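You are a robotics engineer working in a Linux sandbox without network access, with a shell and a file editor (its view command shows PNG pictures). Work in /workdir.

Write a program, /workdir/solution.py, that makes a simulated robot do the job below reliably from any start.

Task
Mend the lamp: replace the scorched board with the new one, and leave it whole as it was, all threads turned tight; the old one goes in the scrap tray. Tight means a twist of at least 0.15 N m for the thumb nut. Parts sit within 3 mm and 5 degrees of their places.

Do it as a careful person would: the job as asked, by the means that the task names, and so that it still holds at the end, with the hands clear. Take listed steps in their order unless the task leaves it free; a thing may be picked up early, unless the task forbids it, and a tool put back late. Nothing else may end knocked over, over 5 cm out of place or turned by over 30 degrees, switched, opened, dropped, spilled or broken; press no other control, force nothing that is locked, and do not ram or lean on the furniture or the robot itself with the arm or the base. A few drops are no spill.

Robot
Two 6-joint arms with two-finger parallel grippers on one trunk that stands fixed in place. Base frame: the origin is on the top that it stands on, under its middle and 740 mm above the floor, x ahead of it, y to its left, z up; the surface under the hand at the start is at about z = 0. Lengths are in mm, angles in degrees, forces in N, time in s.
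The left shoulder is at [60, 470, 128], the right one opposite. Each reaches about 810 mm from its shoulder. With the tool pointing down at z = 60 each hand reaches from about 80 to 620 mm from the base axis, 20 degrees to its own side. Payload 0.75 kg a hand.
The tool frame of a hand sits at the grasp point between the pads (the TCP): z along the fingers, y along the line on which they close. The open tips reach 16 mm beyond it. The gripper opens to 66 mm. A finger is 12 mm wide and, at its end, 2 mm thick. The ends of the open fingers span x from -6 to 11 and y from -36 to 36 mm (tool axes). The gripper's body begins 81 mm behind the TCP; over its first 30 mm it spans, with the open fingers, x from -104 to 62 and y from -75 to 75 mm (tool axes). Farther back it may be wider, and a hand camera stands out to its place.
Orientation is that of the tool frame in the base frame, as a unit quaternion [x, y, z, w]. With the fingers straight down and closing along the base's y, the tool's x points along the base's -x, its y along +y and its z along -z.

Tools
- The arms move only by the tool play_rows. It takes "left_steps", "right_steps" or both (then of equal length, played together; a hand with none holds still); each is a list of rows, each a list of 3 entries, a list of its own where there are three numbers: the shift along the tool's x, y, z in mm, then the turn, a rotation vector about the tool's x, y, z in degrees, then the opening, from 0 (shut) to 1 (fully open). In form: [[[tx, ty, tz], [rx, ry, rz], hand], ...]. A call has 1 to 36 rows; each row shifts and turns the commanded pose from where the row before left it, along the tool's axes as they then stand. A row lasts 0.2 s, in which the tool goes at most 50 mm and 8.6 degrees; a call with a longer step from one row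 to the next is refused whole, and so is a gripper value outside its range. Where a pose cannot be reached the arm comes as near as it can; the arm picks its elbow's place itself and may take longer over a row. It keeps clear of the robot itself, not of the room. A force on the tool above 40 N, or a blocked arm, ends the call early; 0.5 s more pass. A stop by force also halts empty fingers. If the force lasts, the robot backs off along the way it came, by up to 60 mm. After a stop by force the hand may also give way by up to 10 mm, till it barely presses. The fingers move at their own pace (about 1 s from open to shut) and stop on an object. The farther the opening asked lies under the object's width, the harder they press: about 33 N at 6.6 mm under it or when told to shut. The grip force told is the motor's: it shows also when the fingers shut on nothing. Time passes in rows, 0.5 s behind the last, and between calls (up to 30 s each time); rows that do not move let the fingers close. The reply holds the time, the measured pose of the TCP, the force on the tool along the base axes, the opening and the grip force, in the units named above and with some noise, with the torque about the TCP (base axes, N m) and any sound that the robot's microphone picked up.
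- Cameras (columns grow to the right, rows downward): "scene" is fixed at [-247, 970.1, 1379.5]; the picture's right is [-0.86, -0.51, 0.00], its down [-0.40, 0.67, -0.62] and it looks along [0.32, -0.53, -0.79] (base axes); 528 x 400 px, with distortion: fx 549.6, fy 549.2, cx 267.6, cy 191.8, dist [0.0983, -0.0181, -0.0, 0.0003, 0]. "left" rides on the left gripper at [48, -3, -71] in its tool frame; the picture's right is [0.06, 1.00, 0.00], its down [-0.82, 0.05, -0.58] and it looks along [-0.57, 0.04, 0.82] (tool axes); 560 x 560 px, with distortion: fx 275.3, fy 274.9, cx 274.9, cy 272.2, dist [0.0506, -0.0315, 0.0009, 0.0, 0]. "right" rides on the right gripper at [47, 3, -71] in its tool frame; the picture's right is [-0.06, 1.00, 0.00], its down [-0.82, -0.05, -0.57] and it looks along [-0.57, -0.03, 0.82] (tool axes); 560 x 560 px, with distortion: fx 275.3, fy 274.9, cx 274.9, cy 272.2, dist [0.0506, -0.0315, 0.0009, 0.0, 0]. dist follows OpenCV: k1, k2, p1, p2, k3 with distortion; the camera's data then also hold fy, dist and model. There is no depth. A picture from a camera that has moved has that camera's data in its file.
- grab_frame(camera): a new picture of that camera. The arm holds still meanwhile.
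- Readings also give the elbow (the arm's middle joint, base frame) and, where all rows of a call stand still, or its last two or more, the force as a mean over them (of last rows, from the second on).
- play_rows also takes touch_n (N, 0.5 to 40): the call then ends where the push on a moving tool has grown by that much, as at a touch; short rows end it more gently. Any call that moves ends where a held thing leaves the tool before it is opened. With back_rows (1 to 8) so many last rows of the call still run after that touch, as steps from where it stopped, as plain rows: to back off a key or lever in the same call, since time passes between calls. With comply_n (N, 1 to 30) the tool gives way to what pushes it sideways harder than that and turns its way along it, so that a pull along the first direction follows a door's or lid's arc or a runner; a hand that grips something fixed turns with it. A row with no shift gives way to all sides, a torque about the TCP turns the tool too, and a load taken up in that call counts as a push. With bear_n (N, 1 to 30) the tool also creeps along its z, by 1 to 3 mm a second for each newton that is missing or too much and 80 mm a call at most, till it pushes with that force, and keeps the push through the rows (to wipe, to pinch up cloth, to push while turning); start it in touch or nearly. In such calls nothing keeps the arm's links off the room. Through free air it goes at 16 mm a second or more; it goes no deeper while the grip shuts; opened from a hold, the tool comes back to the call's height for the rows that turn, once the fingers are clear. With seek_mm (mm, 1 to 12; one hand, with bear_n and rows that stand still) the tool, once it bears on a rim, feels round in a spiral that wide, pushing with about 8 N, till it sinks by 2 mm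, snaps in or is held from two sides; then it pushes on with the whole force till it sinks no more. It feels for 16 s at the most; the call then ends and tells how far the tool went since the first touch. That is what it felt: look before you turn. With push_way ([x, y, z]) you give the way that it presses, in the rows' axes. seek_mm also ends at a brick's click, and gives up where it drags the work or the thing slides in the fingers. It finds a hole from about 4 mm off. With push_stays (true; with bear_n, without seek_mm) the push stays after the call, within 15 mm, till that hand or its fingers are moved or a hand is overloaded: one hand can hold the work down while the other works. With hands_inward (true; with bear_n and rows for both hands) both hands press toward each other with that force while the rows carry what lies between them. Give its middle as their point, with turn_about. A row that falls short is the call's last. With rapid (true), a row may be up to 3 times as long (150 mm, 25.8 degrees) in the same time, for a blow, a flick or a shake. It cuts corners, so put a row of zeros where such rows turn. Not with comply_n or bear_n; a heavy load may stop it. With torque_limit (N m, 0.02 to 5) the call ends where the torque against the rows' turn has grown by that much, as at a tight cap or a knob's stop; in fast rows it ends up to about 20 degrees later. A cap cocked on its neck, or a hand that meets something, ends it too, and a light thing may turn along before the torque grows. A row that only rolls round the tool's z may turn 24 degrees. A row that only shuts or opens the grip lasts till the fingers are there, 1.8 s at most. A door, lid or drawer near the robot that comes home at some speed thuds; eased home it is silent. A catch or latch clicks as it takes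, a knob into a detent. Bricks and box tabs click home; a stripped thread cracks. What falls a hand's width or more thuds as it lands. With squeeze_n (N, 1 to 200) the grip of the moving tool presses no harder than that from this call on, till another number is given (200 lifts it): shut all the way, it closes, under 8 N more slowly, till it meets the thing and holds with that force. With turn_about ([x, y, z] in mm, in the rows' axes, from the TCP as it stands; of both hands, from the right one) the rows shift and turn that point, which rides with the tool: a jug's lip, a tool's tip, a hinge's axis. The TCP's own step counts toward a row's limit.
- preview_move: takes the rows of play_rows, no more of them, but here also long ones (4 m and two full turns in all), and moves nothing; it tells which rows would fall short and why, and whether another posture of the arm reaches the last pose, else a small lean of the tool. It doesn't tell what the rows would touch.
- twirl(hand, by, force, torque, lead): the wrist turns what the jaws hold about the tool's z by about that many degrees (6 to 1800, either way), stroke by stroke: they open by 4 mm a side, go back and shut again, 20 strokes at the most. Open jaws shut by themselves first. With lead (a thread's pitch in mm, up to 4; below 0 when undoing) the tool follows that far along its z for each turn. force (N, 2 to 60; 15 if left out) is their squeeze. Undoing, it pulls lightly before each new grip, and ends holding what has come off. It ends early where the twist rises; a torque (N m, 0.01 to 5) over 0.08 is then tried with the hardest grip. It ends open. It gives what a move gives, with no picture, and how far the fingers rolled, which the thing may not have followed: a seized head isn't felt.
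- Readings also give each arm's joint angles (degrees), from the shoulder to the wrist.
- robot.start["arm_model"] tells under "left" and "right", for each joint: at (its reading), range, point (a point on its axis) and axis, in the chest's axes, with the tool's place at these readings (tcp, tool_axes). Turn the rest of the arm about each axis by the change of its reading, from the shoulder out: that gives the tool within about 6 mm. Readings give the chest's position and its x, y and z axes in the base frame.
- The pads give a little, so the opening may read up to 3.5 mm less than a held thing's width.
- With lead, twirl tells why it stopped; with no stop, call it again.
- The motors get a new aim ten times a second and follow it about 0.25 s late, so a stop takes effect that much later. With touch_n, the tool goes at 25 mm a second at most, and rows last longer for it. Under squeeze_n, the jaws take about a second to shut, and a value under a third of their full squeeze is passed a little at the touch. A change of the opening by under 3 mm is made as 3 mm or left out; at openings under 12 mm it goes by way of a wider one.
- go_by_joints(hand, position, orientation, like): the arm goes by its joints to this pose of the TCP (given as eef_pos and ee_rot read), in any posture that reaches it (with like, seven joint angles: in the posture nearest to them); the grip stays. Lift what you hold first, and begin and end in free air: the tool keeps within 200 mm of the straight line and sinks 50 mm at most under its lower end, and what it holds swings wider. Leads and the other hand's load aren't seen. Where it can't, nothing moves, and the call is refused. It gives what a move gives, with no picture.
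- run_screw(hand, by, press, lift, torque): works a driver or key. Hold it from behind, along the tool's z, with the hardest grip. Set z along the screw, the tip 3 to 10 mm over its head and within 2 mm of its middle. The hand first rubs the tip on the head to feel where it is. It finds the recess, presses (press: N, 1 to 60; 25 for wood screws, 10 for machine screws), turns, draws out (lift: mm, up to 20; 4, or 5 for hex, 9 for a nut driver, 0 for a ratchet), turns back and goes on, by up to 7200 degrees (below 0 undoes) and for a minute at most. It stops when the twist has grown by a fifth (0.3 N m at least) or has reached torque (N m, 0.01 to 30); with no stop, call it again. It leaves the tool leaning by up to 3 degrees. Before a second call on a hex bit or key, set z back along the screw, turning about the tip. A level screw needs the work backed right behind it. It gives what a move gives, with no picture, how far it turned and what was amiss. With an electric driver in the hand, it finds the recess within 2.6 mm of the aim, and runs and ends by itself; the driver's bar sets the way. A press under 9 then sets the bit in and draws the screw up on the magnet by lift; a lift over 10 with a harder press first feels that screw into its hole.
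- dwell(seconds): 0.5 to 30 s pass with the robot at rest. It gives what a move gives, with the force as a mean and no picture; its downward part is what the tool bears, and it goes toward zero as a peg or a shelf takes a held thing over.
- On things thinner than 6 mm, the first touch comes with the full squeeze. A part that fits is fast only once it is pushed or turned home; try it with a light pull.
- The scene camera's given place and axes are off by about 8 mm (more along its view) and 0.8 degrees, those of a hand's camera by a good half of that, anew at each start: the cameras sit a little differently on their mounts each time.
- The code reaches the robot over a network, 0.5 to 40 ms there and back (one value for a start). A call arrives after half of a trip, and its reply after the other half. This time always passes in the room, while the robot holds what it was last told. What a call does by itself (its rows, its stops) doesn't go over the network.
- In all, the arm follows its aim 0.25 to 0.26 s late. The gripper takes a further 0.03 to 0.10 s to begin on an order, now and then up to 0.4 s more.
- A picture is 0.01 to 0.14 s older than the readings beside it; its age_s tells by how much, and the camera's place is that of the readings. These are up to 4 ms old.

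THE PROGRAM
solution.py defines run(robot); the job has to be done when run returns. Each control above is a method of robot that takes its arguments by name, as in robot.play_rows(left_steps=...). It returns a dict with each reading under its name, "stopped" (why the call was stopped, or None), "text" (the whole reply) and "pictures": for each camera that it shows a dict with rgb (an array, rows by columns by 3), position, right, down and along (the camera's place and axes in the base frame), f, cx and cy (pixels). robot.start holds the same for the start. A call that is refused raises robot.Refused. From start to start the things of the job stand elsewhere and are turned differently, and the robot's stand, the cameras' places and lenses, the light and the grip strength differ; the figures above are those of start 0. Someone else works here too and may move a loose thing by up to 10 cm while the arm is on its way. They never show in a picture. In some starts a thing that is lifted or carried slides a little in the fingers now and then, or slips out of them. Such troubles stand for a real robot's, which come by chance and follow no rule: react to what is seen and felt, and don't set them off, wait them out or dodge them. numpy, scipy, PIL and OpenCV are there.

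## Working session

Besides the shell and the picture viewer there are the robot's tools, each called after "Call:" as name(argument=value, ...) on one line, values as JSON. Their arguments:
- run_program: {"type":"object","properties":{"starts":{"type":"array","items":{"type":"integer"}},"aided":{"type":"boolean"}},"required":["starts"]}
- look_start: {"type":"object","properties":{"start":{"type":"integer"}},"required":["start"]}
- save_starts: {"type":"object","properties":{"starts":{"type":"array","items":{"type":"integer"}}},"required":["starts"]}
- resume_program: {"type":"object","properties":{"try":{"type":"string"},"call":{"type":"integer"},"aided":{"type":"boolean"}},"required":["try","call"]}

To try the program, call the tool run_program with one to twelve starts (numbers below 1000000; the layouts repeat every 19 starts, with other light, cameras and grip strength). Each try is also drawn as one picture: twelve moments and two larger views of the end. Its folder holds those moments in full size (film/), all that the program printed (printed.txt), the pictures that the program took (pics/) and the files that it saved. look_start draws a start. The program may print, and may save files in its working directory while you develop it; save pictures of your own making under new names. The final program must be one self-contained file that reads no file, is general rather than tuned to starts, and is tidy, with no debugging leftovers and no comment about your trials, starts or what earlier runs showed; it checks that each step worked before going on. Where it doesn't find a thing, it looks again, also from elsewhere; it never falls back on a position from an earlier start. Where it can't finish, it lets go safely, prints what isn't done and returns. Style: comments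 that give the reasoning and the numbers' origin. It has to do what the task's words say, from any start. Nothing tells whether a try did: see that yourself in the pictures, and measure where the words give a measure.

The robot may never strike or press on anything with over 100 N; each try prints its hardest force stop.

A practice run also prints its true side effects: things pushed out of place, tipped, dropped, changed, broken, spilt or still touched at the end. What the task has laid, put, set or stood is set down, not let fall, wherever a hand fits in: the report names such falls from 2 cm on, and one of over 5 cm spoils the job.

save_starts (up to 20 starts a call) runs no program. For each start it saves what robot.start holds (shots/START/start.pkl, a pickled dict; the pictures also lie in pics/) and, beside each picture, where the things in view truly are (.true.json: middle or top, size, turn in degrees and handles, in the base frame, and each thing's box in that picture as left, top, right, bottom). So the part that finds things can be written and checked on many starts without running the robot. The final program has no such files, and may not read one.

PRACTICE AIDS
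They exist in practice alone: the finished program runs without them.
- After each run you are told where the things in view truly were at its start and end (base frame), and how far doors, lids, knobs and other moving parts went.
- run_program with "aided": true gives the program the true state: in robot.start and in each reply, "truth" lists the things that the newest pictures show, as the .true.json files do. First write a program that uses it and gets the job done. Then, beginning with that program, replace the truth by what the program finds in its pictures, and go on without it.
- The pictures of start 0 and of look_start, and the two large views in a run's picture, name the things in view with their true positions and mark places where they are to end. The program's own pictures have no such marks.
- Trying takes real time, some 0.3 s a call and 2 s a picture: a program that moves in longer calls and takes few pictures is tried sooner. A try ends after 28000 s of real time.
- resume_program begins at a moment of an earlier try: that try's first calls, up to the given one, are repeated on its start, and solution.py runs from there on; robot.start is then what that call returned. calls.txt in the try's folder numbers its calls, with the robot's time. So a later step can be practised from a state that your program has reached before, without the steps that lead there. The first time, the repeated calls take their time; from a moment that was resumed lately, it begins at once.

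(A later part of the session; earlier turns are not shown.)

```bash
cd /workdir && cat src/c_parts.py src/e_table.py
```

```text
# ---------------------------------------------------------------- the parts
# Each part's frame lies in the middle of its underside, x along its length. The sizes (mm) were
# measured in hand camera pictures. A box is its centre and its half sizes.

STUD_X, STUD_TOP, PIN_X, PIN_TOP, CASE_TOP = 103.0, 65.0, 56.0, 42.0, 32.0
CASE_BOX = ((0, 0, 16), (125, 40, 16))
# Studs and pins, made wide enough that none gets between a finger's edges, or between a finger and a part.
POSTS = [((side * x, 0, top / 2), (7, 7, top / 2)) for x, top in ((STUD_X, STUD_TOP), (PIN_X, PIN_TOP)) for side in (-1, 1)]
BOARD_BOX = ((0, 0, 6), (70, 15, 6))
BOARD_MIDDLE, BOARD_ENDS = [((0, 0, 6), (50, 15, 6))], [((x, 0, 6), (10, 15, 6)) for x in (-60, 60)]
REFLECTOR_BARS = ([((0, y, 9), (115, 3.5, 9)) for y in (-22.5, 22.5)]
                  + [((x, 0, 9), (20.5, 26, 9)) for x in (-94.5, 94.5)])
FLANGE_BOX = ((0, 0, 2.5), (115, 26, 2.5))
DOME_BOX = ((0, 0, 9), (68, 25, 6))
NUT_BOX = ((0, 0, 8), (11, 11, 8))
TRAY_BOX = ((0, 0, 14), (100, 60, 14))
TRAY_WALLS = [((x, 0, 14), (2, 60, 14)) for x in (-98, 98)] + [((0, y, 14), (100, 2, 14)) for y in (-58, 58)]
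TRAY_FLOOR = 4.0


def oblong(half_x, half_y, z, sense, pitch=3.0):
    """The four edges of a level oblong."""
    return np.vstack([line((side * half_x, -half_y, z), (side * half_x, half_y, z), (side, 0, 0), sense, pitch / 2)
                      for side in (-1, 1)]
                     + [line((-half_x, side * half_y, z), (half_x, side * half_y, z), (0, side, 0), sense, pitch)
                        for side in (-1, 1)])


def placed(edges, pose):
    rotation = pose[:3, :3].T
    return np.hstack([apply(pose, edges[:, :3]), edges[:, 3:6] @ rotation, edges[:, 6:9] @ rotation, edges[:, 9:]])


def unhidden(edges, eye, covers, margin=1.5, beyond=False):
    return edges[~covered(eye, edges[:, :3], covers, margin, beyond)]


def wires(box, eye, solids):
    """Those of a box's twelve edges that the solids, a list of boxes, leave in sight."""
    centre, half = np.array(box, float)
    corners = [np.array(sides) for sides in itertools.product((-1, 1), repeat=3)]
    rows = [line(centre + a * half, centre + b * half, (a + b) / 2, ANY, 5.0 if a[0] != b[0] else 2.5)
            for a, b in itertools.combinations(corners, 2) if a @ b == 1]
    return unhidden(np.vstack(rows), eye, [(np.eye(4), solids)], -0.2)


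def top_shows(eye):
    return eye[2] > 0.4 * np.linalg.norm(eye)


def nut_edges(eye):
    return np.vstack([ring((0, 0, 16), 10.9, ANY, 32), ring((0, 0, 16), 3.27, ANY, 12)])


def board_edges(eye):
    """The coloured middle, the pale ends, their holes and the eight outer LEDs, which no board has burnt."""
    ends, led = oblong(70, 14.8, 12, ANY), oblong(2.5, 2.5, 13.3, (0.6, 0.4, 0), 4.0)
    return np.vstack([oblong(50, 14.8, 12, ANY), ends[abs(ends[:, 0]) > 52]]
                     + [ring((x, 0, 12), 3.25, DARK, 10) for x in (-PIN_X, PIN_X)]
                     + [placed(led, shift(x, y)) for x in (-42, -28, 28, 42) for y in (-7, 7)])


def board_askew(eye):
    return np.vstack([wires(BOARD_BOX, eye, [BOARD_BOX])] + [board_edges(eye)] * int(top_shows(eye)))


def reflector_askew(eye):
    return np.vstack([wires(((0, 0, 9), half), eye, REFLECTOR_BARS) for half in ((115, 26, 9), (74, 19, 9))])


def reflector_edges(eye):
    """The white top face; its sides and the window's walls are always darker."""
    return np.vstack([oblong(115, 26, 18, BRIGHT, 5.0), oblong(74, 19, 18, DARK, 5.0)])


def lens_edges(eye):
    """Flange and dome against their surroundings, and the upright strokes of ON AIR, which tell its ends apart."""
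    flange = unhidden(outline(FLANGE_BOX, eye, RED), eye, [(np.eye(4), [DOME_BOX])], 0.0, True)
    dome = outline(DOME_BOX, eye, RED, 2.0)
    dome = unhidden(dome[dome[:, 2] > 8], eye, [(np.eye(4), [FLANGE_BOX])], 0.3, True)
    strokes = [line((x, -10, 15), (x, 10, 15), (side, 0, 0), PALE, 2.0)
               for x, side in ((-29.0, -1), (-9.9, 1), (25.7, -1), (30.4, 1), (34.7, -1))]
    return np.vstack([flange, dome] + ([ring((-43.75, 0, 15), 11.5, PALE)] + strokes) * int(top_shows(eye)))


def case_edges(eye):
    """Its outline, the pale plate inside and, from close by, the flat end of a stud."""
    edges = outline(CASE_BOX, eye, DARK, 3.0, 5.0)
    studs = [ring(tip, 2.15, ANY, 24) for tip in ((-STUD_X, 0, STUD_TOP), (STUD_X, 0, STUD_TOP)) if np.linalg.norm(eye - tip) < 140]
    return np.vstack([edges[edges[:, 2] > 10], oblong(80, 20, CASE_TOP, BRIGHT, 5.0)] + studs)


def tray_edges(eye):
    """The rim where it stands against the table, without its round corners."""
    rim = oblong(100, 60, 28, YELLOW, 6.0)
    return rim[((abs(rim[:, 0]) < 86) | (abs(rim[:, 1]) < 46)) & (((eye - rim[:, :3]) * rim[:, 6:9]).sum(1) < 10)]


class Part:
    """A loose thing: its shape, and what it rests on or is held by (None: the table).

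    It is searched for by a colour and the boxes that have it; period is the turn after which it is the same.
    A part that may fall and lie askew also has edges_askew, which hold for a view from any side."""

    def __init__(self, name, boxes, edges, period, colour=is_other, patch=None, edges_askew=None):
        self.name, self.boxes, self.edges, self.period, self.colour = name, boxes, edges, period, colour
        self.size = np.max([np.abs(centre) + half for centre, half in boxes], 0) * [2, 2, 1]
        self.patch, self.edges_askew = patch or boxes, edges_askew
        self.on, self.local, self.views = None, None, []

    def width(self, grip):
        """The size between the fingers, for a pose of the hand in the part's frame."""
        return self.size[2] if abs(grip[2, 1]) > 0.7 else self.size[1]

    def corners(self):
        return np.array(list(itertools.product((-0.5, 0.5), (-0.5, 0.5), (0, 1)))) * self.size

    @property
    def pose(self):
        return self.local if self.on is None else self.on.pose @ self.local

    def put(self, pose, on=None, views=()):
        """Note where the part is now, and which pictures show it there."""
        self.on, self.local, self.views = on, pose if on is None else inv(on.pose) @ pose, list(views)


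# A fingertip's corners in the tool's frame, and how its two visible long edges run back from
# them, per mm of z: fitted to hand camera pictures at several openings.
TIP_Z, TIP_NEAR, TIP_FAR, TIP_THICK = 16.0, 8.3, -1.55, 2.0
OUTER_RUN, INNER_RUN = np.array([0.199, 0.437, -1]), np.array([-0.366, 0.102, -1])


def finger_lines(width):
    """For the +y finger: near corner, far corner, and points far up its outer and inner edges."""
    near, far = np.array([TIP_NEAR, width / 2 - 0.13, TIP_Z]), np.array([TIP_FAR, width / 2 - 0.13, TIP_Z])
    back = near + [0, TIP_THICK, 0]
    return near, far, back + np.outer(np.linspace(0, 45, 16), OUTER_RUN), far + np.outer(np.linspace(0, 75, 26), INNER_RUN)


def finger_edges(width):
    near, far, outer, inner = finger_lines(width)
    one = np.vstack([line(near - [1, 0, 0], far + [1, 0, 0], (0, -1, 0.3), DARK, 0.8),
                     line(outer[1], outer[10], (1, 0, 0), DARK, 1.5),
                     line(inner[1], inner[15], (0, -1, 0), DARK, 2.0)])
    return np.vstack([one, one * np.r_[[1, -1, 1] * 3, 1, 1, 1]])


def hand_points(width):
    """Points on both fingers' edges and on the front of the gripper's body, in the tool's frame."""
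    near, _, outer, inner = finger_lines(width)
    body = [(x, y, -81) for x in np.linspace(-104, 62, 9) for y in (25, 50, 75)]
    one = np.vstack([near, outer, inner, np.c_[inner[:16, 0], outer[:, 1:]], body])
    return np.vstack([one, one * [1, -1, 1]])


def finger_mask(picture, mount, width):
    """The part of a hand camera's picture that the fingers may hide, with 4 pixels to spare."""
    mask = np.zeros(picture.rgb.shape[:2], np.uint8)
    near, _, outer, inner = finger_lines(width)
    for side in (-1, 1):
        tip, out, inside = (picture.pixel(apply(inv(mount), p * [1, side, 1])) for p in (near, outer, inner))
        wing = picture.centre[0] + side * picture.size[0]
        corners = [[wing, out[-1, 1]], [wing, 2 * picture.size[1]], [inside[-1, 0], 2 * picture.size[1]]]
        cv2.fillPoly(mask, [np.round(np.vstack([tip, out, corners, inside[::-1]])).astype(np.int32)], 1)
    return cv2.dilate(mask, np.ones((9, 9), np.uint8))


# ---------------------------------------------------------------- the table

class Table:
    """A map of the table before the left arm: where it is bare, and where something tall may stand."""

    STEP, MIDDLE, HALF = 5.0, shift(350, 200), (450, 650)

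    def __init__(self, pictures, parts):
        self.bare = False
        for picture in pictures:
            rgb, known, self.points = from_above(picture, self.MIDDLE, self.HALF, self.STEP)
            sight = self.points - picture.pose[:3, 3]
            steep = np.linalg.norm(sight[..., :2], axis=-1) < 1.7 * abs(sight[..., 2])
            self.bare = self.bare | (known & steep & is_table(*np.moveaxis(rgb, -1, 0)))
        # Table lies under the parts too, and in the strips that they hide.
        for part in parts:
            self.bare |= self.under(part.pose, part.size, 30)
        # What is not bare (or has not been seen) counts as tall where it is over 160 mm wide, which the tray with
        # its shadow is not; 125 mm from there takes in the corners. So do the robot's trunk and the feet of its arms.
        core = self.distance(~self.bare) > 80
        tall = ~self.bare & (self.distance(~core) < 125)
        for y, radius in ((0, 70), (470, 80), (-470, 80)):
            tall |= np.linalg.norm(self.points[..., :2] - (60 * (y != 0), y), axis=-1) < radius
        self.bare &= ~tall
        self.headroom = self.distance(~tall)

    def under(self, pose, size, margin=0.0):
        return (abs(apply(inv(pose), self.points)[..., :2]) < np.array(size[:2]) / 2 + margin).all(-1)

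    def distance(self, free):
        return cv2.distanceTransform(np.pad(free, 1).astype(np.uint8), cv2.DIST_L2, 5)[1:-1, 1:-1] * self.STEP

    def room(self, parts):
        """How far each point lies from anything but bare table, with these parts on it; below 0, how far within."""
        free = self.bare.copy()
        for part in parts:
            free &= ~self.under(part.pose, part.size, 2)
        return self.distance(free) - self.distance(~free)

    def at(self, field, points):
        cell = np.round((points[..., :2] - self.points[0, 0, :2]) / self.STEP).astype(int)
        return field[np.clip(cell[..., 1], 0, field.shape[0] - 1), np.clip(cell[..., 0], 0, field.shape[1] - 1)]

    def place_for(self, part, others, arms, near, reach=FAR - 40):
        """A bare place for the part that these arms reach: roomy, close to near, and little turned."""
        room, points = self.room(others), self.points[::2, ::2].reshape(-1, 3)
        for arm in arms:
            out = np.linalg.norm(points[:, :2] - arm.shoulder[:2], axis=1)
            points = points[(out > NEAR + 30) & (out < reach)]
        # The hand is 130 mm in radius, but only from 100 mm up, and a stand-up card leans away from its foot.
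        way = part.pose[:3, 3] + np.linspace(0, 1, 20)[:, None, None] * (points - part.pose[:3, 3])
        headroom = self.at(self.headroom, way)
        lack = np.maximum(85 - headroom[-1], np.minimum(100, headroom[[0, -1]].min(0) - 10) - headroom.min(0)).clip(0)
        points, lack = points[lack < 30], lack[lack < 30]
        best = (-np.inf, None)
        for angle in range(-90, 90, 15) if len(points) else ():
            turned = flat(0, 0, yaw_of(part.pose) + angle)
            spine = np.outer(np.linspace(-0.5, 0.5, 13) * (part.size[0] - part.size[1] / 2), turned[:3, 0])
            margin = self.at(room, points[:, None] + spine).min(1) - part.size[1] / 2
            merit = np.minimum(margin, 42) - 0.08 * np.linalg.norm(points[:, :2] - near[:2, 3], axis=1) - 0.05 * abs(angle)
            merit -= 5 * lack  # only where nothing else is left
            merit[margin < 24] = -np.inf  # the open fingers stand 20 mm out at the height of the lamp
            if merit.max() > best[0]:
                best = (merit.max(), shift(*points[np.argmax(merit)]) @ turned)
        if best[1] is None:
            raise Mishap("no bare place for the " + part.name)
        return best[1]

    def slides(self, part, others, suits, angles):
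        """Places that suit, nearest first, to which the part can slide: 10 mm clear of everything, or as clear as it is."""
        start, room = part.pose, self.room(others)
        rim = oblong(*part.size[:2] / 2, 0, ANY, 15.0)[:, :3]
        least = np.minimum(10, self.at(room, apply(start, rim)).min() - 4)
        moves = itertools.product(range(-200, 201, 10), range(-200, 201, 10), angles)
        for x, y, angle in sorted(moves, key=lambda move: np.hypot(*move[:2]) + 1.5 * abs(move[2])):
            if suits(shift(x, y) @ start @ spin("z", angle)):
                way = [shift(share * x, share * y) @ start @ spin("z", share * angle) for share in np.linspace(0.1, 1, 10)]
                if all(self.at(room, apply(pose, rim)).min() > least for pose in way):
                    yield way[-1]
```

```bash
cd /workdir && cat src/d_arm.py
```

```text
# ---------------------------------------------------------------- the arms

OPEN = 66.0
WRIST = 200.0  # from the wrist's bend to the TCP
TRAVEL_Z = 112.0  # of the TCP: a carried part then passes some 20 mm over the nuts on the lamp
# With the fingers down at TRAVEL_Z the arm is stretched at 577 mm from its shoulder. It sets the tool
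# finely up to 550 mm, and from 200 mm on a long part in the hand swings clear of the arm's own foot.
# Nearer than 180 mm it will not hold the open fingers upright.
NEAREST, NEAR, FAR, FARTHEST = 180.0, 200.0, 550.0, 565.0
REAL_JOINTS = [0, 1, 3, 4, 5, 6]  # the third of the seven angles is always 0
JOINT_SETS = [np.array(chosen) for chosen in itertools.product((False, True), repeat=6)][1:]


class Arm:
    """One arm. Poses given to it are true poses; it keeps track of how they differ from its readings."""

    def __init__(self, robot, side):
        self.robot, self.side = robot, side
        model = robot.start["arm_model"][side]
        chest = np.array([0, 0, robot.start["chest position"][2]])
        self.zero = np.array(model["at"])[REAL_JOINTS]
        self.pivots = np.array(model["point"])[REAL_JOINTS] + chest
        self.axes = unit(np.array(model["axis"])[REAL_JOINTS])
        self.range = np.array(model["range"])[REAL_JOINTS]
        self.tool = frame(Rotation.from_matrix(np.array(model["tool_axes"]).T).as_matrix(), model["tcp"] + chest)
        self.shoulder = self.pivots[1]
        self.offsets = np.zeros(6)  # true joint angles less those read
        self.trim = np.zeros(6)  # what the commands have lately lacked
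        self.read(robot.start)
        self.command = self.joints.copy()  # what the motors were last told
        self.aim = self.joints.copy()  # where that was meant to bring the joints
        self.opening = 1.0
        self.mount = inv(self.forward(self.joints)) @ Picture(robot.start["pictures"][side]).pose
        self.mount_firmness, self.balance = None, np.ones(3)
        self.calibrated = False

    def forward(self, joints, with_slopes=False):
        pose, pivots, axes = np.eye(4), [], []
        for pivot, axis, angle in zip(self.pivots, self.axes, np.radians(joints - self.zero)):
            pivots.append(apply(pose, pivot))
            axes.append(pose[:3, :3] @ axis)
            rotation = turn(axis * angle)
            pose = pose @ frame(rotation, pivot - rotation @ pivot)
        pose = pose @ self.tool
        if not with_slopes:
            return pose
        return pose, np.vstack([np.cross(axes, pose[:3, 3] - pivots).T, np.transpose(axes)]) * np.pi / 180

    def inverse(self, pose, joints):
        """Joint angles for a pose, starting from joints; a degree counts like 3.5 mm, as at the wrist."""
        weights = np.array([1, 1, 1, 200, 200, 200.0])
        for _ in range(60):
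            now, slopes = self.forward(joints, True)
            slopes = slopes * weights[:, None]
            step = np.linalg.solve(slopes.T @ slopes + 0.003 * np.eye(6), slopes.T @ (weights * gap(pose, now)))
            joints = joints + step * min(1.0, 15 / max(abs(step).max(), 1e-9))
            if abs(step).max() < 3e-3:
                break
        return joints

    def read(self, reply):
        """Take in a reply. Joints, place and turn are each rounded; weighed by that, together they tell more."""
        self.reply = reply
        told = frame(Rotation.from_quat(reply[self.side + "_ee_rot"]).as_matrix(), reply[self.side + "_eef_pos"])
        joints = np.array(reply[self.side + "_joint angles"], float)[REAL_JOINTS]
        pose, slopes = self.forward(joints, True)
        weights = 1 / np.r_[[0.1] * 3, [np.radians(0.05)] * 3]
        slopes = slopes * weights[:, None]
        self.joints = joints + np.linalg.solve(slopes.T @ slopes + np.eye(6) / 0.035 ** 2,
                                               slopes.T @ (weights * gap(told, pose)))
        self.width = reply[self.side + "_grip_width"]

    @property
    def pose(self):
        return self.forward(self.joints + self.offsets)

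    @property
    def aimed(self):
        return self.forward(self.aim + self.offsets)

    def out(self, pose):
        """How far pose lies from the shoulder, seen from above."""
        return float(np.hypot(*(pose[:2, 3] - self.shoulder[:2])))

    def post(self, out, bearing, z, pitch=0.0):
        """A pose at a bearing from straight ahead toward the robot's middle, the camera looking outward."""
        inward = -np.sign(self.shoulder[1])
        return flat(*self.shoulder[:2], inward * bearing) @ shift(out, 0, z) @ DOWN @ spin("y", -pitch)

    def facing(self, place, z, lean):
        """A frame at height z over place, its x pointing away from the shoulder, its z leaning toward it."""
        out = place[:2, 3] - self.shoulder[:2]
        return flat(*place[:2, 3], np.degrees(np.arctan2(out[1], out[0])), z) @ spin("y", -lean)

    def solve(self, pose):
        """The readings at which the tool is truly at pose, with the elbow up and the wrist unflipped."""
        out = pose[:2, 3] - self.shoulder[:2]
        waist = np.degrees(np.arctan2(out[1], out[0])) * self.axes[0, 2]
        seed = np.array([waist, 5.0, 90.0, 0.0, 85.0, 0.0])
        seed[5] = np.degrees(rotvec(self.forward(seed)[:3, :3].T @ pose[:3, :3]) @ (self.tool[:3, :3].T @ self.axes[5]))
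        joints = self.inverse(pose, seed) - self.offsets
        joints[5] = wrap(joints[5])
        return joints

    def handiest(self, poses):
        """Which of these poses of the tool needs the least roll of the wrist."""
        return int(np.argmin([abs(self.solve(raised(pose, 70))[5]) for pose in poses]))

    def order(self, joints, ways=0.0):
        """The command that holds the joints at these angles or, with ways of +-1, just moves them there.

        Shoulder and elbow sag, and each joint only follows once the command leads it by its friction.
        Both were measured by stepping the joints up and down at reaches of 280 to 530 mm."""
        out = self.out(self.forward(joints))
        sag = np.array([0, (out - 95) / 335, 0.45, 0, 0, 0])
        friction = np.array([0.13, out / 590, 0.43, 0.1, 0.2, 0.14])
        return joints - sag + self.trim + ways * friction

    def anchor(self):
        """Rows build on the commanded pose, which no reading tells; naming a pose outright makes it known."""
        self.trim, self.aim = np.zeros(6), self.joints.copy()
        command = self.order(self.joints)
        pose = self.forward(command)
        try:
            self.read(self.robot.go_by_joints(hand=self.side, position=pose[:3, 3].tolist(),
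                                              orientation=Rotation.from_matrix(pose[:3, :3]).as_quat().tolist(),
                                              like=np.insert(command, 2, 0).tolist()))
            self.command = command
        except self.robot.Refused:
            pass  # the command as reckoned so far has to do

    def play(self, commands, **options):
        """Send commands for the joints, one to a row. False if a limit among the options ended the call."""
        rows, waiting = [], list(commands)
        while waiting:
            step = untwist(inv(self.forward(self.command)) @ self.forward(waiting[0]))
            slide, swing = step[:3], np.degrees(step[3:])
            only_rolls = np.array_equal(waiting[0][:5], self.command[:5])
            if np.linalg.norm(slide) > 48 or np.linalg.norm(swing) > (23.5 if only_rolls else 8.4):
                waiting.insert(0, (self.command + waiting[0]) / 2)
                continue
            rows.append([slide.tolist(), swing.tolist(), float(self.opening)])
            self.command = waiting.pop(0)
        for first in range(0, len(rows), 36):
            try:
                self.read(self.robot.play_rows(**{self.side + "_steps": rows[first:first + 36]}, **options))
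            except self.robot.Refused as refusal:
                raise Mishap(refusal)
            if self.reply["stopped"]:
                self.command, self.aim = self.joints.copy(), self.joints.copy()
                if not options:
                    raise Mishap(self.reply["stopped"])
                return False
        return True

    def follow(self, path, rest=0, **options):
        """Lead the joints along a list of angles, then rest for some rows."""
        ways = np.clip(np.diff([self.aim] + list(path), axis=0) / 0.02, -1, 1)
        commands = [self.order(joints, way) for joints, way in zip(path, ways)]
        self.aim = path[-1].copy()
        return self.play(commands + commands[-1:] * rest, **options)

    def move(self, pose, stride=30.0, rest=0, **options):
        """Go to pose in a straight line, easing in and out, at up to stride mm (a quarter of that in degrees) a row."""
        start, end = self.aim, self.solve(pose)
        ends = [self.forward(joints) for joints in (start, end)]
        length = max(np.linalg.norm(gap(*ends)[:3]), 4.0 * abs(end - start).max(), 4.0 * np.degrees(np.linalg.norm(gap(*ends)[3:])))
        count = int(np.ceil(length / stride)) + 1
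        speed = np.minimum(1.0, np.minimum(np.arange(count) + 1.0, count - np.arange(count)) / 2)
        nearest = min(NEAR, self.out(ends[0]), self.out(ends[1]))
        path = []
        for share in np.cumsum(speed) / speed.sum():
            joints = start + share * (end - start)
            place = ends[0][:3, 3] + share * (ends[1][:3, 3] - ends[0][:3, 3])
            out = place[:2] - self.shoulder[:2]
            place[:2] += unit(out) * max(0.0, nearest - np.linalg.norm(out))  # round the arm's own foot
            path.append(self.inverse(frame(self.forward(joints)[:3, :3], place), joints))
        return self.follow(path, rest, **options)

    def drag(self, pose):
        """Go to pose against a heavy thing's friction. That bends the arm back by some 40 mm, so it is led on."""
        self.move(pose, 8, 2)
        goal = self.aim
        for _ in range(2):
            print("drag", gap(pose, self.pose) * D, self.reply[self.side + "_ft_force"])  #DBG
            self.follow(np.linspace(self.aim, self.aim + goal - self.joints, 6)[1:], 2)
        print("drag", gap(pose, self.pose) * D, self.reply[self.side + "_ft_force"])  #DBG
        self.aim = self.joints.copy()
        self.follow([self.aim], 1)

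    def roll(self, to, rest=0, step=23.0, **options):
        """Turn the last joint alone to a reading."""
        path = np.tile(self.aim, (max(1, int(np.ceil(abs(to - self.aim[5]) / step))), 1))
        path[:, 5] = np.linspace(self.aim[5], to, len(path) + 1)[1:]
        commands = np.tile(self.order(self.aim), (len(path), 1))
        commands[:, 5] = path[:, 5]
        self.aim = path[-1]
        return self.play(list(commands) + [commands[-1]] * rest, **options)

    def rise(self):
        if self.aimed[2, 3] < TRAVEL_Z - 3:
            self.move(raised(self.aimed, TRAVEL_Z), 12)

    def travel(self, pose):
        """Go straight up, across above everything on the table, and straight down to pose."""
        self.rise()
        self.move(raised(pose, TRAVEL_Z), rest=1)
        self.anchor()
        if pose[2, 3] < TRAVEL_Z:
            self.move(pose, 12, 1)

    def withdraw(self):
        self.rise()
        self.move(self.post(220, 0, 220), rest=1)

    def grip(self, width, rest=1, **options):
        self.opening = float(np.clip(width / OPEN, 0, 1))
        return self.follow([self.aim], rest, **options)

    def settle(self, pose, within=0.5, height=1.5, lever=100.0, tries=10):
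        """Bring the tool to pose by the readings: within so many mm across and in height.

        A turn about the vertical counts by how it moves a point at lever. A joint that is moved lands
        with a scatter of 0.08 degrees, so each try moves only those joints that promise the least miss."""
        weights = np.array([1, 1, within / height, 60, 60, lever])
        for attempt in range(tries + 1):
            now, slopes = self.forward(self.joints + self.offsets, True)
            miss, slopes = weights * gap(pose, now), slopes * weights[:, None]
            if np.linalg.norm(miss) < within or attempt == tries:
                break
            plans = []
            for chosen in JOINT_SETS:
                step = np.zeros(6)
                step[chosen] = np.linalg.lstsq(slopes[:, chosen], miss, rcond=None)[0]
                plans.append((np.sum((miss - slopes @ step) ** 2) + np.sum((0.08 * slopes[:, chosen]) ** 2), step))
            step = min(plans, key=lambda plan: plan[0])[1]
            shares = np.linspace(0, 1, 2 + int(np.linalg.norm(miss / weights) / 3))[1:]
            self.aim = self.joints + step
            commands = [self.order(self.joints + share * step, np.sign(step)) for share in shares]
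            self.play(commands + commands[-1:])
            self.trim += 0.5 * np.clip(self.aim - self.joints, -0.4, 0.4)
        self.aim = self.joints.copy()

    def look(self):
        picture = Picture(self.robot.grab_frame(camera=self.side)["pictures"][self.side])
        picture.joints, picture.width, picture.hand = self.joints.copy(), self.width, self.pose
        picture.pose, picture.balance = picture.hand @ self.mount, self.balance
        picture.hidden = finger_mask(picture, self.mount, self.width)
        return picture

    def find_mount(self):
        """Find where the camera sits on the hand, from the dark fingers at two openings against the table.

        The table in that view also gives the camera's colour cast."""
        for bearing in (25, 0, 50):
            self.move(self.post(240, bearing, 250, -25))
            pictures = []
            for width in (24.0, OPEN):
                self.grip(width, 2)
                pictures.append(self.look())
                pictures[-1].hidden[:] = 0
            sights = [(p, self.mount, lambda eye, w=p.width: finger_edges(w)) for p in pictures]
            fits = [fit_pose(sights, np.eye(4), (15, 15, 15, 0.5, 0.5, 0.5), (24, 16, 10, 6, 3, 2, 2),
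                             shift(*(self.mount[:3, 2] * depth))) for depth in (-12, 0, 12)]
            best = max(fits, key=lambda fit: fit.count)
            if best.share > GOOD:
                self.mount, self.mount_firmness = inv(best.pose) @ self.mount, best.firmness
                self.balance = balance_of(pictures[1])
                return
        raise Mishap("the %s camera does not show the fingers" % self.side)

    def calibrate(self, views):
        """Find the joints' offsets and refine the camera's mount, from pictures of one thing that lies level.

        views: (picture, the thing's fit in it). Returns the thing's pose, or None if the views disagree."""
        fingers = np.linalg.cholesky(self.mount_firmness + np.diag((np.r_[0.1, 0.1, 0.1, 2, 2, 2] / TO_RADIANS) ** 2)).T
        seen = [(picture.joints, inv(picture.pose) @ fit.pose, np.linalg.cholesky(fit.firmness + 1e-6 * np.eye(6)).T)
                for picture, fit in views]
        guess = levelled(views[-1][1].pose, 0)

        def misses(x):
            # The offsets expected, in degrees: the readings are off mostly in the three light wrist joints.
            rows = [x[:6] / [1.0, 0.5, 0.7, 3, 2, 3], fingers @ (x[6:12] * TO_RADIANS)]
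            for joints, in_camera, firm in seen:
                camera = self.forward(joints + x[:6]) @ twist(x[6:12] * TO_RADIANS) @ self.mount
                rows.append(0.7 * firm @ untwist(inv(camera @ in_camera) @ guess @ flat(*x[12:])))
            return np.concatenate(rows)

        result = least_squares(misses, np.r_[self.offsets, np.zeros(9)], loss="soft_l1", f_scale=2.0)
        print("cal", self.side, len(views), result.x.round(2), round(result.cost, 1))  #DBG
        if result.cost > 15 * len(views):
            return None
        self.offsets, self.mount = result.x[:6], twist(result.x[6:12] * TO_RADIANS) @ self.mount
        self.calibrated = True
        return guess @ flat(*result.x[12:])
```

```bash
cd /workdir && sed -n 1,390p src/f_job.py
```

```text
# ---------------------------------------------------------------- the job

GRIP_Z = 18.0  # of the TCP over a part's underside: the fingertips then end 2 mm above what it lies on
NUT_HOME, NUT_LOOSE = 55.0, 61.0  # a nut's underside when tight, and on the stud's unthreaded end
CLEAR_OF_NUT = 38.0  # an opening with 8 mm to spare on either side, for the lamp creeps by up to 4 mm
STROKE = 155.0  # the wrist rolls 175 degrees either way; on the left arm a rising angle undoes a nut
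THREAD = 2020.0  # degrees: a nut rises by 1 mm a turn, and by 5.6 mm in all

# Grips, the plain one first: mm off the part's middle, mm less deep, degrees askew, and which side is up.
MAKESHIFTS = sorted(itertools.product((0, -15, 15, -35, 35), (0, 3, 6, 9), (0, -7, 7, -14, 14), (0, -90, 90, 180)),
                    key=lambda grip: np.abs(grip) @ [1 / 15, 1 / 3, 1 / 7, 1 / 90])

# How far a part may lie off its expected pose: mm along and degrees about its own axes.
LEVEL, ON_THREAD, ASKEW = (4, 4, 1.5, 0.15, 0.15, 3), (4, 4, 3, 0.1, 0.1, 0.1), (10, 10, 10, 4, 4, 4)
FALLEN = (10, 10, 15, 15, 8, 5)
IN_FINGERS = (4, 1, 3, 1, 5, 1)  # the pads leave it free to slide and to turn between them
TIPPED = (5, 1, 4, 1, 20, 1)  # as when it was pushed against a stud
WIDE = (16, 10, 6, 3, 2, 2)

# Hand poses (see Arm.post) from which the camera covers the arm's part of the table, over all that stands there.
SURVEY = ((370, 45, 340, 20), (370, 70, 340, 20), (200, 85, 320, 0), (200, 45, 320, 0),
          (230, 15, 320, 0), (200, -15, 320, 0), (370, 5, 340, 20))


class Job:
    def __init__(self, robot):
        self.left, self.right = Arm(robot, "left"), Arm(robot, "right")
        self.case = Part("lamp case", [CASE_BOX], case_edges, 360)
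        self.old = Part("scorched board", [BOARD_BOX], board_edges, 180, is_white, BOARD_ENDS, board_askew)
        self.new = Part("new board", [BOARD_BOX], board_edges, 180, is_green, BOARD_MIDDLE, board_askew)
        self.reflector = Part("reflector", REFLECTOR_BARS, reflector_edges, 180, is_white, None, reflector_askew)
        self.lens = Part("lens", [FLANGE_BOX, DOME_BOX], lens_edges, 360, is_red, None, lens_edges)
        self.nuts = [Part(name, [NUT_BOX], nut_edges, 15) for name in ("first nut", "second nut")]
        self.tray = Part("scrap tray", TRAY_WALLS, tray_edges, 180, is_yellow, [TRAY_BOX])
        self.parts = [self.case, self.old, self.new, self.reflector, self.lens, self.tray] + self.nuts
        self.seats = {self.old: shift(z=CASE_TOP), self.reflector: shift(z=CASE_TOP), self.lens: shift(z=50),
                      self.nuts[0]: shift(-STUD_X, 0, NUT_HOME), self.nuts[1]: shift(STUD_X, 0, NUT_HOME)}
        for part, seat in self.seats.items():
            part.on, part.local = self.case, seat
        self.seats[self.new] = self.seats[self.old]
        self.wound = dict.fromkeys(self.nuts, THREAD)  # degrees by which each nut is turned on
        self.between = Part("room for passing a board from hand to hand", [((0, 0, 0), (130, 110, 0))], None, 180)
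        self.between.put(shift(250))
        self.table = None
        self.slides = []  # by which arm, with which hold and from where the lamp was slid

    # ------------------------------------------------------------ seeing

    def known(self):
        return [part for part in self.parts if part.local is not None and (part.on is not self.case or self.case.local is not None)]

    def lying(self, but=None):
        return [part for part in self.known() if part.on is None and part is not but]

    def load(self, arm):
        return next((part for part in self.parts if part.on is arm), None)

    def fit(self, picture, part, guess, sigma, reaches=(10, 6, 3, 2, 2), alone=False, start=None):
        """Fit a part with (unless alone) all that sits on it, leaving out the edges that other parts hide."""
        poses = {other: inv(guess) @ other.pose for other in self.known()}
        poses.update({other: other.local for other in self.parts if other.on is part})
        poses[part] = np.eye(4)

        def edges(eye):
            rows = []
            for one, at in poses.items():
                if one is part or (one.on is part and not alone):
                    covers = [(inv(at) @ pose, other.boxes) for other, pose in poses.items()
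                              if other is not one and (guess @ pose)[2, 3] > (guess @ at)[2, 3] - 1]
                    own_eye = apply(inv(at), eye)
                    own = (sigma in (ASKEW, FALLEN) and one is part and one.edges_askew) or one.edges
                    rows.append(placed(unhidden(own(own_eye), own_eye, covers), at))
            return np.vstack(rows)

        return fit_pose([(one, one.pose, edges) for one in np.atleast_1d(picture)], guess, sigma, reaches, start)

    def hunt(self, picture, part, guess, sigma, reaches=(10, 6, 3, 2, 2), jolts=()):
        """Edges may catch on their neighbours: a doubtful fit starts again a little off, till none is better."""
        best = self.fit(picture, part, guess, sigma, reaches)
        loose = np.diag(sigma * TO_RADIANS)[np.array(sigma) >= 3]
        jolts = list(jolts) + [twist(side * row) for row in loose for side in (-1.3, 1.3)]
        for _ in range(4):
            if best.share > SURE:
                break
            better = max(self.fit(picture, part, guess, sigma, reaches, start=best.pose @ jolt) for jolt in jolts)
            if better.share * better.count < 1.05 * best.share * best.count + 1:
                break
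            best = better
        return best

    def see(self, picture, part):
        """Bring a resting part's pose up to date. False if the picture does not show it near there."""
        if tilt_of(part.pose) > 0.5:  # one view does not fix a pose that may be anyhow, so the earlier ones join in
            views = part.views + [picture]
            pose = self.fit(views, part, part.pose, ASKEW, (6, 3, 2, 2)).pose
            part.put(pose, views=views)
            return self.fit(picture, part, pose, ASKEW, (2,)).share > 0.4
        fit = self.hunt(picture, part, part.pose, ON_THREAD if part in self.nuts and part.on is self.case else LEVEL)
        # In poor light fewer edges show; they will do if they lie just where they were expected.
        if fit.share < (0.4 if distance(fit.pose, part.pose) < 2 else GOOD):
            return False
        if part is self.case:  # what sits on it has 0.75 mm of play, so its own edges have the last word
            fit = self.fit(picture, part, fit.pose, (0.7, 0.7, 0.1, 0.1, 0.1, 0.4), (4, 3, 2, 2), alone=True)
        part.put(levelled(fit.pose, fit.pose[2, 3]), part.on)
        return True

    def spot(self, picture, part, around, span, sigma=LEVEL):
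        """Search a picture for a part within span of around and at its height: first by colour, then by its edges."""
        mark = self.lens if part is self.case and self.lens.on is part else part
        top = around[2, 3] + mark.size[2] - 2 + (mark.local[2, 3] if mark is not part else 0)
        others = [(other.pose, other.boxes) for other in self.known()
                  if other.on in (self.left, self.right) or (other is not part and other.edges is part.edges)]
        guess, score = find_patch([picture], mark.colour, mark.patch, shift(*around[:2, 3], top), span,
                                  range(0, min(180, part.period), 5), others)
        if score < 0.25:
            return Fit(around)
        guess = flat(*guess[:2, 3], yaw_of(around) + wrap(yaw_of(guess) - yaw_of(around), 180), around[2, 3])
        # The colour leaves a part's place uncertain lengthwise when an end is hidden.
        best = self.hunt(picture, part, guess, sigma, WIDE, [shift(along * mark.size[0]) for along in (-0.1, 0.1)])
        if mark is self.lens:  # only the lens tells its ends apart
            best = max(best, self.fit(picture, part, best.pose @ spin("z", 180), sigma, (6, 3, 2, 2)))
        return best

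    def view(self, arm, place, height, angle, lean=0.0):
        """A picture of place from height, turned by angle from the arm's outward direction."""
        lean += np.interp(arm.out(place), (130, 260, 380, 630), (-25, 0, 0, 28))  # keeps the wrist within its reach
        ahead = 0.27 * height - 30  # 15 degrees ahead of the camera is clear of the fingers
        aside = 120 if self.load(arm) else 0
        arm.rise()
        arm.move(arm.facing(place, 40, lean) @ spin("z", angle) @ shift(-ahead, aside, height - 40) @ DOWN, rest=1)
        return arm.look()

    def sweep(self, arm):
        """Pictures of the arm's part of the table, one after the other."""
        arm.rise()
        for post in SURVEY:
            arm.move(arm.post(*post), rest=1)
            yield arm.look()

    def spot_anywhere(self, pictures, part, sigma=LEVEL):
        fits = [self.spot(picture, part, shift(*picture.hand[:2, 3]), 400, sigma) for picture in pictures]
        return max([fit for fit in fits if fit.share > GOOD] or fits)

    def spot_fallen(self, pictures, part):
        """Search for a part that may lean on something or lie on it, which takes views from several sides."""
        others = [other for other in self.known() if other is not part]
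        covers = [(other.pose, other.boxes + other.patch) for other in others]
        face, side = ([((0, 0, 0), part.size[axes] / 2)] for axes in ([0, 1, 2], [0, 2, 1]))
        side_colour = is_red if part is self.lens else is_white
        centre, fits = shift(z=part.size[2] / 2), []
        for colour, boxes, left_out in ((part.colour, part.patch, []), (side_colour, side, []), (is_other, face, covers)):
            patches = [find_patch(pictures, colour, boxes, shift(*part.pose[:2, 3], z), 160, range(0, 180, 5), left_out)
                       for z in range(10, 85, 12)]
            for middle, _ in sorted(patches, key=lambda patch: patch[1])[-2:]:  # the heights at which the views agree best
                for pitch, roll in itertools.product((-12, 0, 12), range(-100, 101, 25)):
                    guess = middle @ shift(z=-8) @ spin("y", pitch) @ spin("x", roll) @ inv(centre)
                    fits.append(self.fit(pictures, part, guess, FALLEN, WIDE))
        # The two boards have the same edges.
        fits = [fit for fit in fits if all(apart(fit.pose, other.pose) > 25 for other in others if other.edges is part.edges)]
        best = (0, Fit(part.pose))
        for fit, angle, flip in itertools.product(sorted(fits, reverse=True)[:8], range(0, part.period, 180), (0, 180)):
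            guess = fit.pose @ centre @ spin("z", angle) @ spin("x", flip) @ inv(centre)
            pose = self.fit(pictures, part, guess, FALLEN, WIDE).pose
            each = [self.fit(picture, part, pose, ASKEW, (3, 2)) for picture in pictures]
            share, count = np.mean([one.share for one in each]), sum(one.count for one in each)
            # Face down a part has fewer edges to bear out; the reflector is the same either way, and counts as face up.
            best = max(best, (share ** 3 * count * (1 + 0.1 * np.sign(pose[2, 2])), Fit(pose, share, count)))
        return best[1]

    def search(self, arm, part):
        """Find a part that is not where it was: from above its last place, from two sides, then everywhere."""
        pictures, fit = [], Fit(None)
        for angle in (0, 70, -70) if part.local is not None else ():
            pictures.append(self.view(arm, part.pose, 270, angle))
            fit = max(fit, self.spot(pictures[-1], part, levelled(part.pose, 0), 160), key=lambda fit: fit.share)
            if fit.share > (SURE if part.edges_askew else GOOD):
                break
        else:
            fallen = self.spot_fallen(pictures, part) if part.edges_askew and pictures else fit
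            if fallen.share > max(GOOD, fit.share):
                return part.put(fallen.pose, views=pictures)
        if fit.share < GOOD:
            fit = self.spot_anywhere(list(self.sweep(arm)), part)
        if fit.share < GOOD:
            raise Mishap("the %s is not to be seen" % part.name)
        part.put(levelled(fit.pose, 0))

    def sight(self, arm, part, hover):
        """Go to hover and look at the part. True if it is still about where it was, else it is searched for."""
        before = part.pose
        arm.travel(hover)
        if self.see(arm.look(), part):
            return apart(before, part.pose) < 8
        if part.on is self.case:
            for other, seat in self.seats.items():
                if other.on is self.case:  # where it has seemed to leave its seat, the lamp had crept
                    other.local[:2, 3] = seat[:2, 3]
            self.search(arm, self.case)
            if apart(before, part.pose) > 3 or part in self.nuts:
                return False
        self.search(arm, part)
        return False

    def find(self, arm, part, hover):
        """Bring the hand to hover(), a pose that depends on the part's, with the part in sight."""
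        if not any(self.sight(arm, part, hover()) for _ in range(4)):
            raise Mishap("the %s is not where it should be" % part.name)

    def sight_past(self, arm, part, pose, ahead, aside, above):
        """A load hides what is under it, so the part that it goes to is sighted from beside the hand's pose there."""
        hover = min((pose @ DOWN @ shift(ahead, y, above) @ DOWN for y in (-aside, aside)), key=arm.out)
        hover = inv(part.pose) @ hover
        self.find(arm, part, lambda: part.pose @ hover)

    def calibrate(self, arm, part):
        """Look at a part from five sides, and learn from that where the hand truly is. Returns the pictures."""
        pictures, views = [], []
        for along, height, angle, lean in ((0, 230, 0, 0), (-40, 180, 80, 0), (40, 190, -80, 0),
                                           (40, 170, 35, 8), (-40, 160, -35, -5)):
            pictures.append(self.view(arm, part.pose @ shift(along), height, angle, lean))
            fit = self.spot(pictures[-1], part, part.pose, 130, ASKEW)
            if fit.share > GOOD:
                views.append((pictures[-1], fit))
                part.put(levelled(fit.pose, 0))
        # A view that hides the lettering may take the lamp the wrong way round.
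        views = [(picture, fit) for picture, fit in views if fit.pose[:3, 0] @ max(v[1] for v in views).pose[:3, 0] > 0]
        pose = arm.calibrate(views) if len(views) >= 4 else None
        if pose is None:
            raise Mishap("the views of the %s do not agree" % part.name)
        part.put(pose)
        return pictures

    def get_ready(self, arm, part):
        """Find a part with an arm that is not yet calibrated, and calibrate the arm on it."""
        if arm.mount_firmness is None:
            arm.find_mount()
        pictures = list(self.sweep(arm))
        fit = self.spot_anywhere(pictures, part, ASKEW)
        if fit.share < GOOD:
            raise Mishap("the %s is not to be seen" % part.name)
        part.put(levelled(fit.pose, 0))
        pictures += self.calibrate(arm, part)
        for picture in pictures:
            picture.hand = arm.forward(picture.joints + arm.offsets)
            picture.pose = picture.hand @ arm.mount
        return pictures

    def survey(self):
        for arm in (self.right, self.left):
            arm.anchor()
            arm.withdraw()
        pictures = self.get_ready(self.left, self.case)
        for part in (self.new, self.tray):
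            fit = self.spot_anywhere(pictures[:len(SURVEY)], part)
            if fit.share > GOOD:
                part.put(levelled(fit.pose, 0))
        if self.new.local is None:
            self.hand_over(self.right)
            self.search(self.right, self.new)
            self.hand_over(self.left)
        self.table = Table(pictures, [self.case, self.new])

    def hand_over(self, arm):
        """Make way for an arm. The right one first learns its offsets, at a thing that stands on its side."""
        (self.left if arm is self.right else self.right).withdraw()
        if not arm.calibrated:
            things = (self.tray, self.case, self.new)  # what the left camera has not seen lies over there too
            self.get_ready(arm, min(things, key=lambda part: part.local is not None and arm.out(part.pose) > FARTHEST + 50))

    # ------------------------------------------------------------ gripping and setting down

    def shut_on(self, arm, name, width):
        """The pads give by up to 3.5 mm; a part held askew is a little wider."""
        arm.grip(0)
        if not width - 4 < arm.width < width + 3:
            arm.grip(width + 16)
            raise Mishap("the fingers missed the " + name)

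    def check_load(self, arm, part):
        """See how the part sits in the fingers now, for it may have slid down by some millimetres.

        It cannot be anywhere else, so a third of its edges will do, as with a white part over a white ground.
        Only a nut, which has few edges, must show half of them if it seems to have moved."""
        picture = arm.look()
        if arm.width < part.size[1] - 5:
            raise Mishap("the %s has left the fingers" % part.name)
        fit = self.hunt(picture, part, part.pose, IN_FINGERS, (6, 3, 2, 2), [shift(z=-7.5)])
        if fit.share < GOOD:
            tipped = self.hunt(picture, part, part.pose, TIPPED)
            fit = tipped if tipped.share > GOOD else fit
        if fit.share < (0.5 if part in self.nuts and distance(fit.pose, part.pose) > 2 else 0.33):
            raise Mishap("the %s is not to be seen in the fingers" % part.name)
        part.put(fit.pose, arm)
        return picture

    def has_room(self, arm, part, pose, grip, spare):
        """Whether the open hand can come to grip, with the part at pose, and keep spare mm from all else."""
        hand = pose @ grip
        if part.on is self.case:
            return True
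        if hand[2, 2] > -0.6 or not NEAREST + 2 * spare < arm.out(hand @ shift(z=-WRIST)) < FARTHEST + 8 - 2 * spare:
            return False
        points = apply(hand, hand_points(part.width(grip) + 14))
        ground = min(0, apply(pose, part.corners())[:, 2].min())
        others = [(other.pose, other.boxes) for other in self.known() if other is not part] + [(self.case.pose, POSTS)]
        return points[:, 2].min() > ground + min(spare, 1) and not covered(apply(hand, (0, 0, -9999)), points, others, spare).any()

    def grips(self, arm, part, pose, spare=1.5, makeshifts=MAKESHIFTS):
        """The best kind of grip that there is room for, as poses of the hand in the part's frame."""
        for along, less, askew, side in makeshifts if part.edges_askew else makeshifts[:1]:
            less += part is self.lens and part.on is self.case  # the reflector under it is just as wide
            wide, high = part.size[:0:-1] if side % 180 else part.size[1:]
            bite = (11 if side % 180 else high - GRIP_Z + TIP_Z) - less
            if bite - wide / 2 * np.sin(np.radians(abs(askew))) > 4:  # on both sides
                above = shift(along, 0, part.size[2] / 2) @ spin("x", side + askew) @ shift(z=high / 2 - bite + TIP_Z)
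                grips = [above @ spin("z", angle) @ DOWN for angle in range(0, 360, min(part.period, 180))]
                grips = [grip for grip in grips if self.has_room(arm, part, pose, grip, spare)]
                if grips:
                    return grips
        return []

    def draw(self, arm, part):
        """Where no grip is to be had, press the shut fingertips on the part's middle and draw it over the table."""
        lean = np.interp(arm.out(part.pose), (NEAREST, NEAR + 20, FAR - 20, FARTHEST), (-18, 0, 0, 25))

        def over(pose, height):
            return arm.facing(pose, part.size[2] + height, lean) @ shift(z=TIP_Z) @ DOWN

        arm.rise()
        arm.grip(OPEN, 0)
        self.find(arm, part, lambda: over(part.pose, 70))
        if self.grips(arm, part, part.pose):
            return
        square = [kind for kind in MAKESHIFTS if not any(kind[1:3])]
        wishes = ((15, [kind for kind in square if not kind[0]]), (5, square))  # best, ample room at its middle
        place = next((place for wish in wishes for place in self.table.slides(
            part, self.lying(part), lambda pose: self.grips(arm, part, pose, *wish), (0,))), None)
        if place is None or apply(part.pose, part.corners())[:, 2].max() > part.size[2] + 9:
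            raise Mishap("the %s cannot be got at" % part.name)
        arm.grip(0)
        arm.move(over(part.pose, 6), 10, 1)
        arm.settle(over(part.pose, 4), 2.0, 1.5, tries=3)
        arm.follow([arm.aim], 12, bear_n=5)  # the tips grip better than the table does, so a light push will do
        print("borne", gap(over(part.pose, 0), arm.pose) * D, arm.reply[arm.side + "_ft_force"])  #DBG
        arm.move(over(place, 4), 5, 1, bear_n=5)
        print("drawn", gap(over(place, 0), arm.pose) * D, arm.reply[arm.side + "_ft_force"])  #DBG
        part.put(place)
        arm.move(over(place, 70), 10)
        arm.grip(OPEN)
        self.find(arm, part, lambda: over(part.pose, 70))

    def approach(self, arm, part):
        """Bring the open fingers round a part's middle. Returns the hand's pose in the part's frame."""
        for _ in range(7):
            grips = self.grips(arm, part, part.pose)
            if not grips:
                self.draw(arm, part)
                continue
            grip = grips[arm.handiest([part.pose @ grip for grip in grips])]
            arm.rise()
            arm.grip(part.width(grip) + 14, 0)
            if self.sight(arm, part, part.pose @ grip @ shift(z=-50)) and self.has_room(arm, part, part.pose, grip, 0):
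                arm.move(part.pose @ grip, 10, 1)
                if not self.see(arm.look(), part):
                    raise Mishap("the %s is not between the fingers" % part.name)
                return grip
        raise Mishap("the fingers do not get to the " + part.name)

    def lift(self, arm, part):
        """Lift the gripped part. False if it stays fast: the soft arm then makes at most 6.5 of the first 12 mm."""
        start = arm.pose
        held = inv(start) @ part.pose
        held = shift(y=-apply(held, (0, 0, part.size[2] / 2))[1]) @ held  # the fingers have pushed it to their middle
        if part.on is self.case:
            arm.move(shift(z=12) @ start, 3, 1)
            print("lift", part.name, gap(arm.pose, start) * D, arm.reply[arm.side + "_ft_force"])  #DBG
            free = arm.pose[2, 3] - start[2, 3] > 8.5
            if free and part is self.lens:  # fingertips that reach its underside take the reflector along
                seen = self.fit(arm.look(), part, arm.pose @ held, IN_FINGERS)
                free = (inv(arm.pose) @ seen.pose)[2, 3] > TIP_Z + 1
                print("depth", (inv(arm.pose) @ seen.pose)[2, 3], seen.share)  #DBG
            if not free:
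                arm.move(start, 3, 1)
                return False
        part.put(arm.pose @ held, arm)
        arm.move(shift(z=40) @ start, 6, 1)
        if tilt_of(start @ DOWN) > 4:
            arm.move(levelled(start, TRAVEL_Z + 40) @ spin("x", 180), 10, 1)
```

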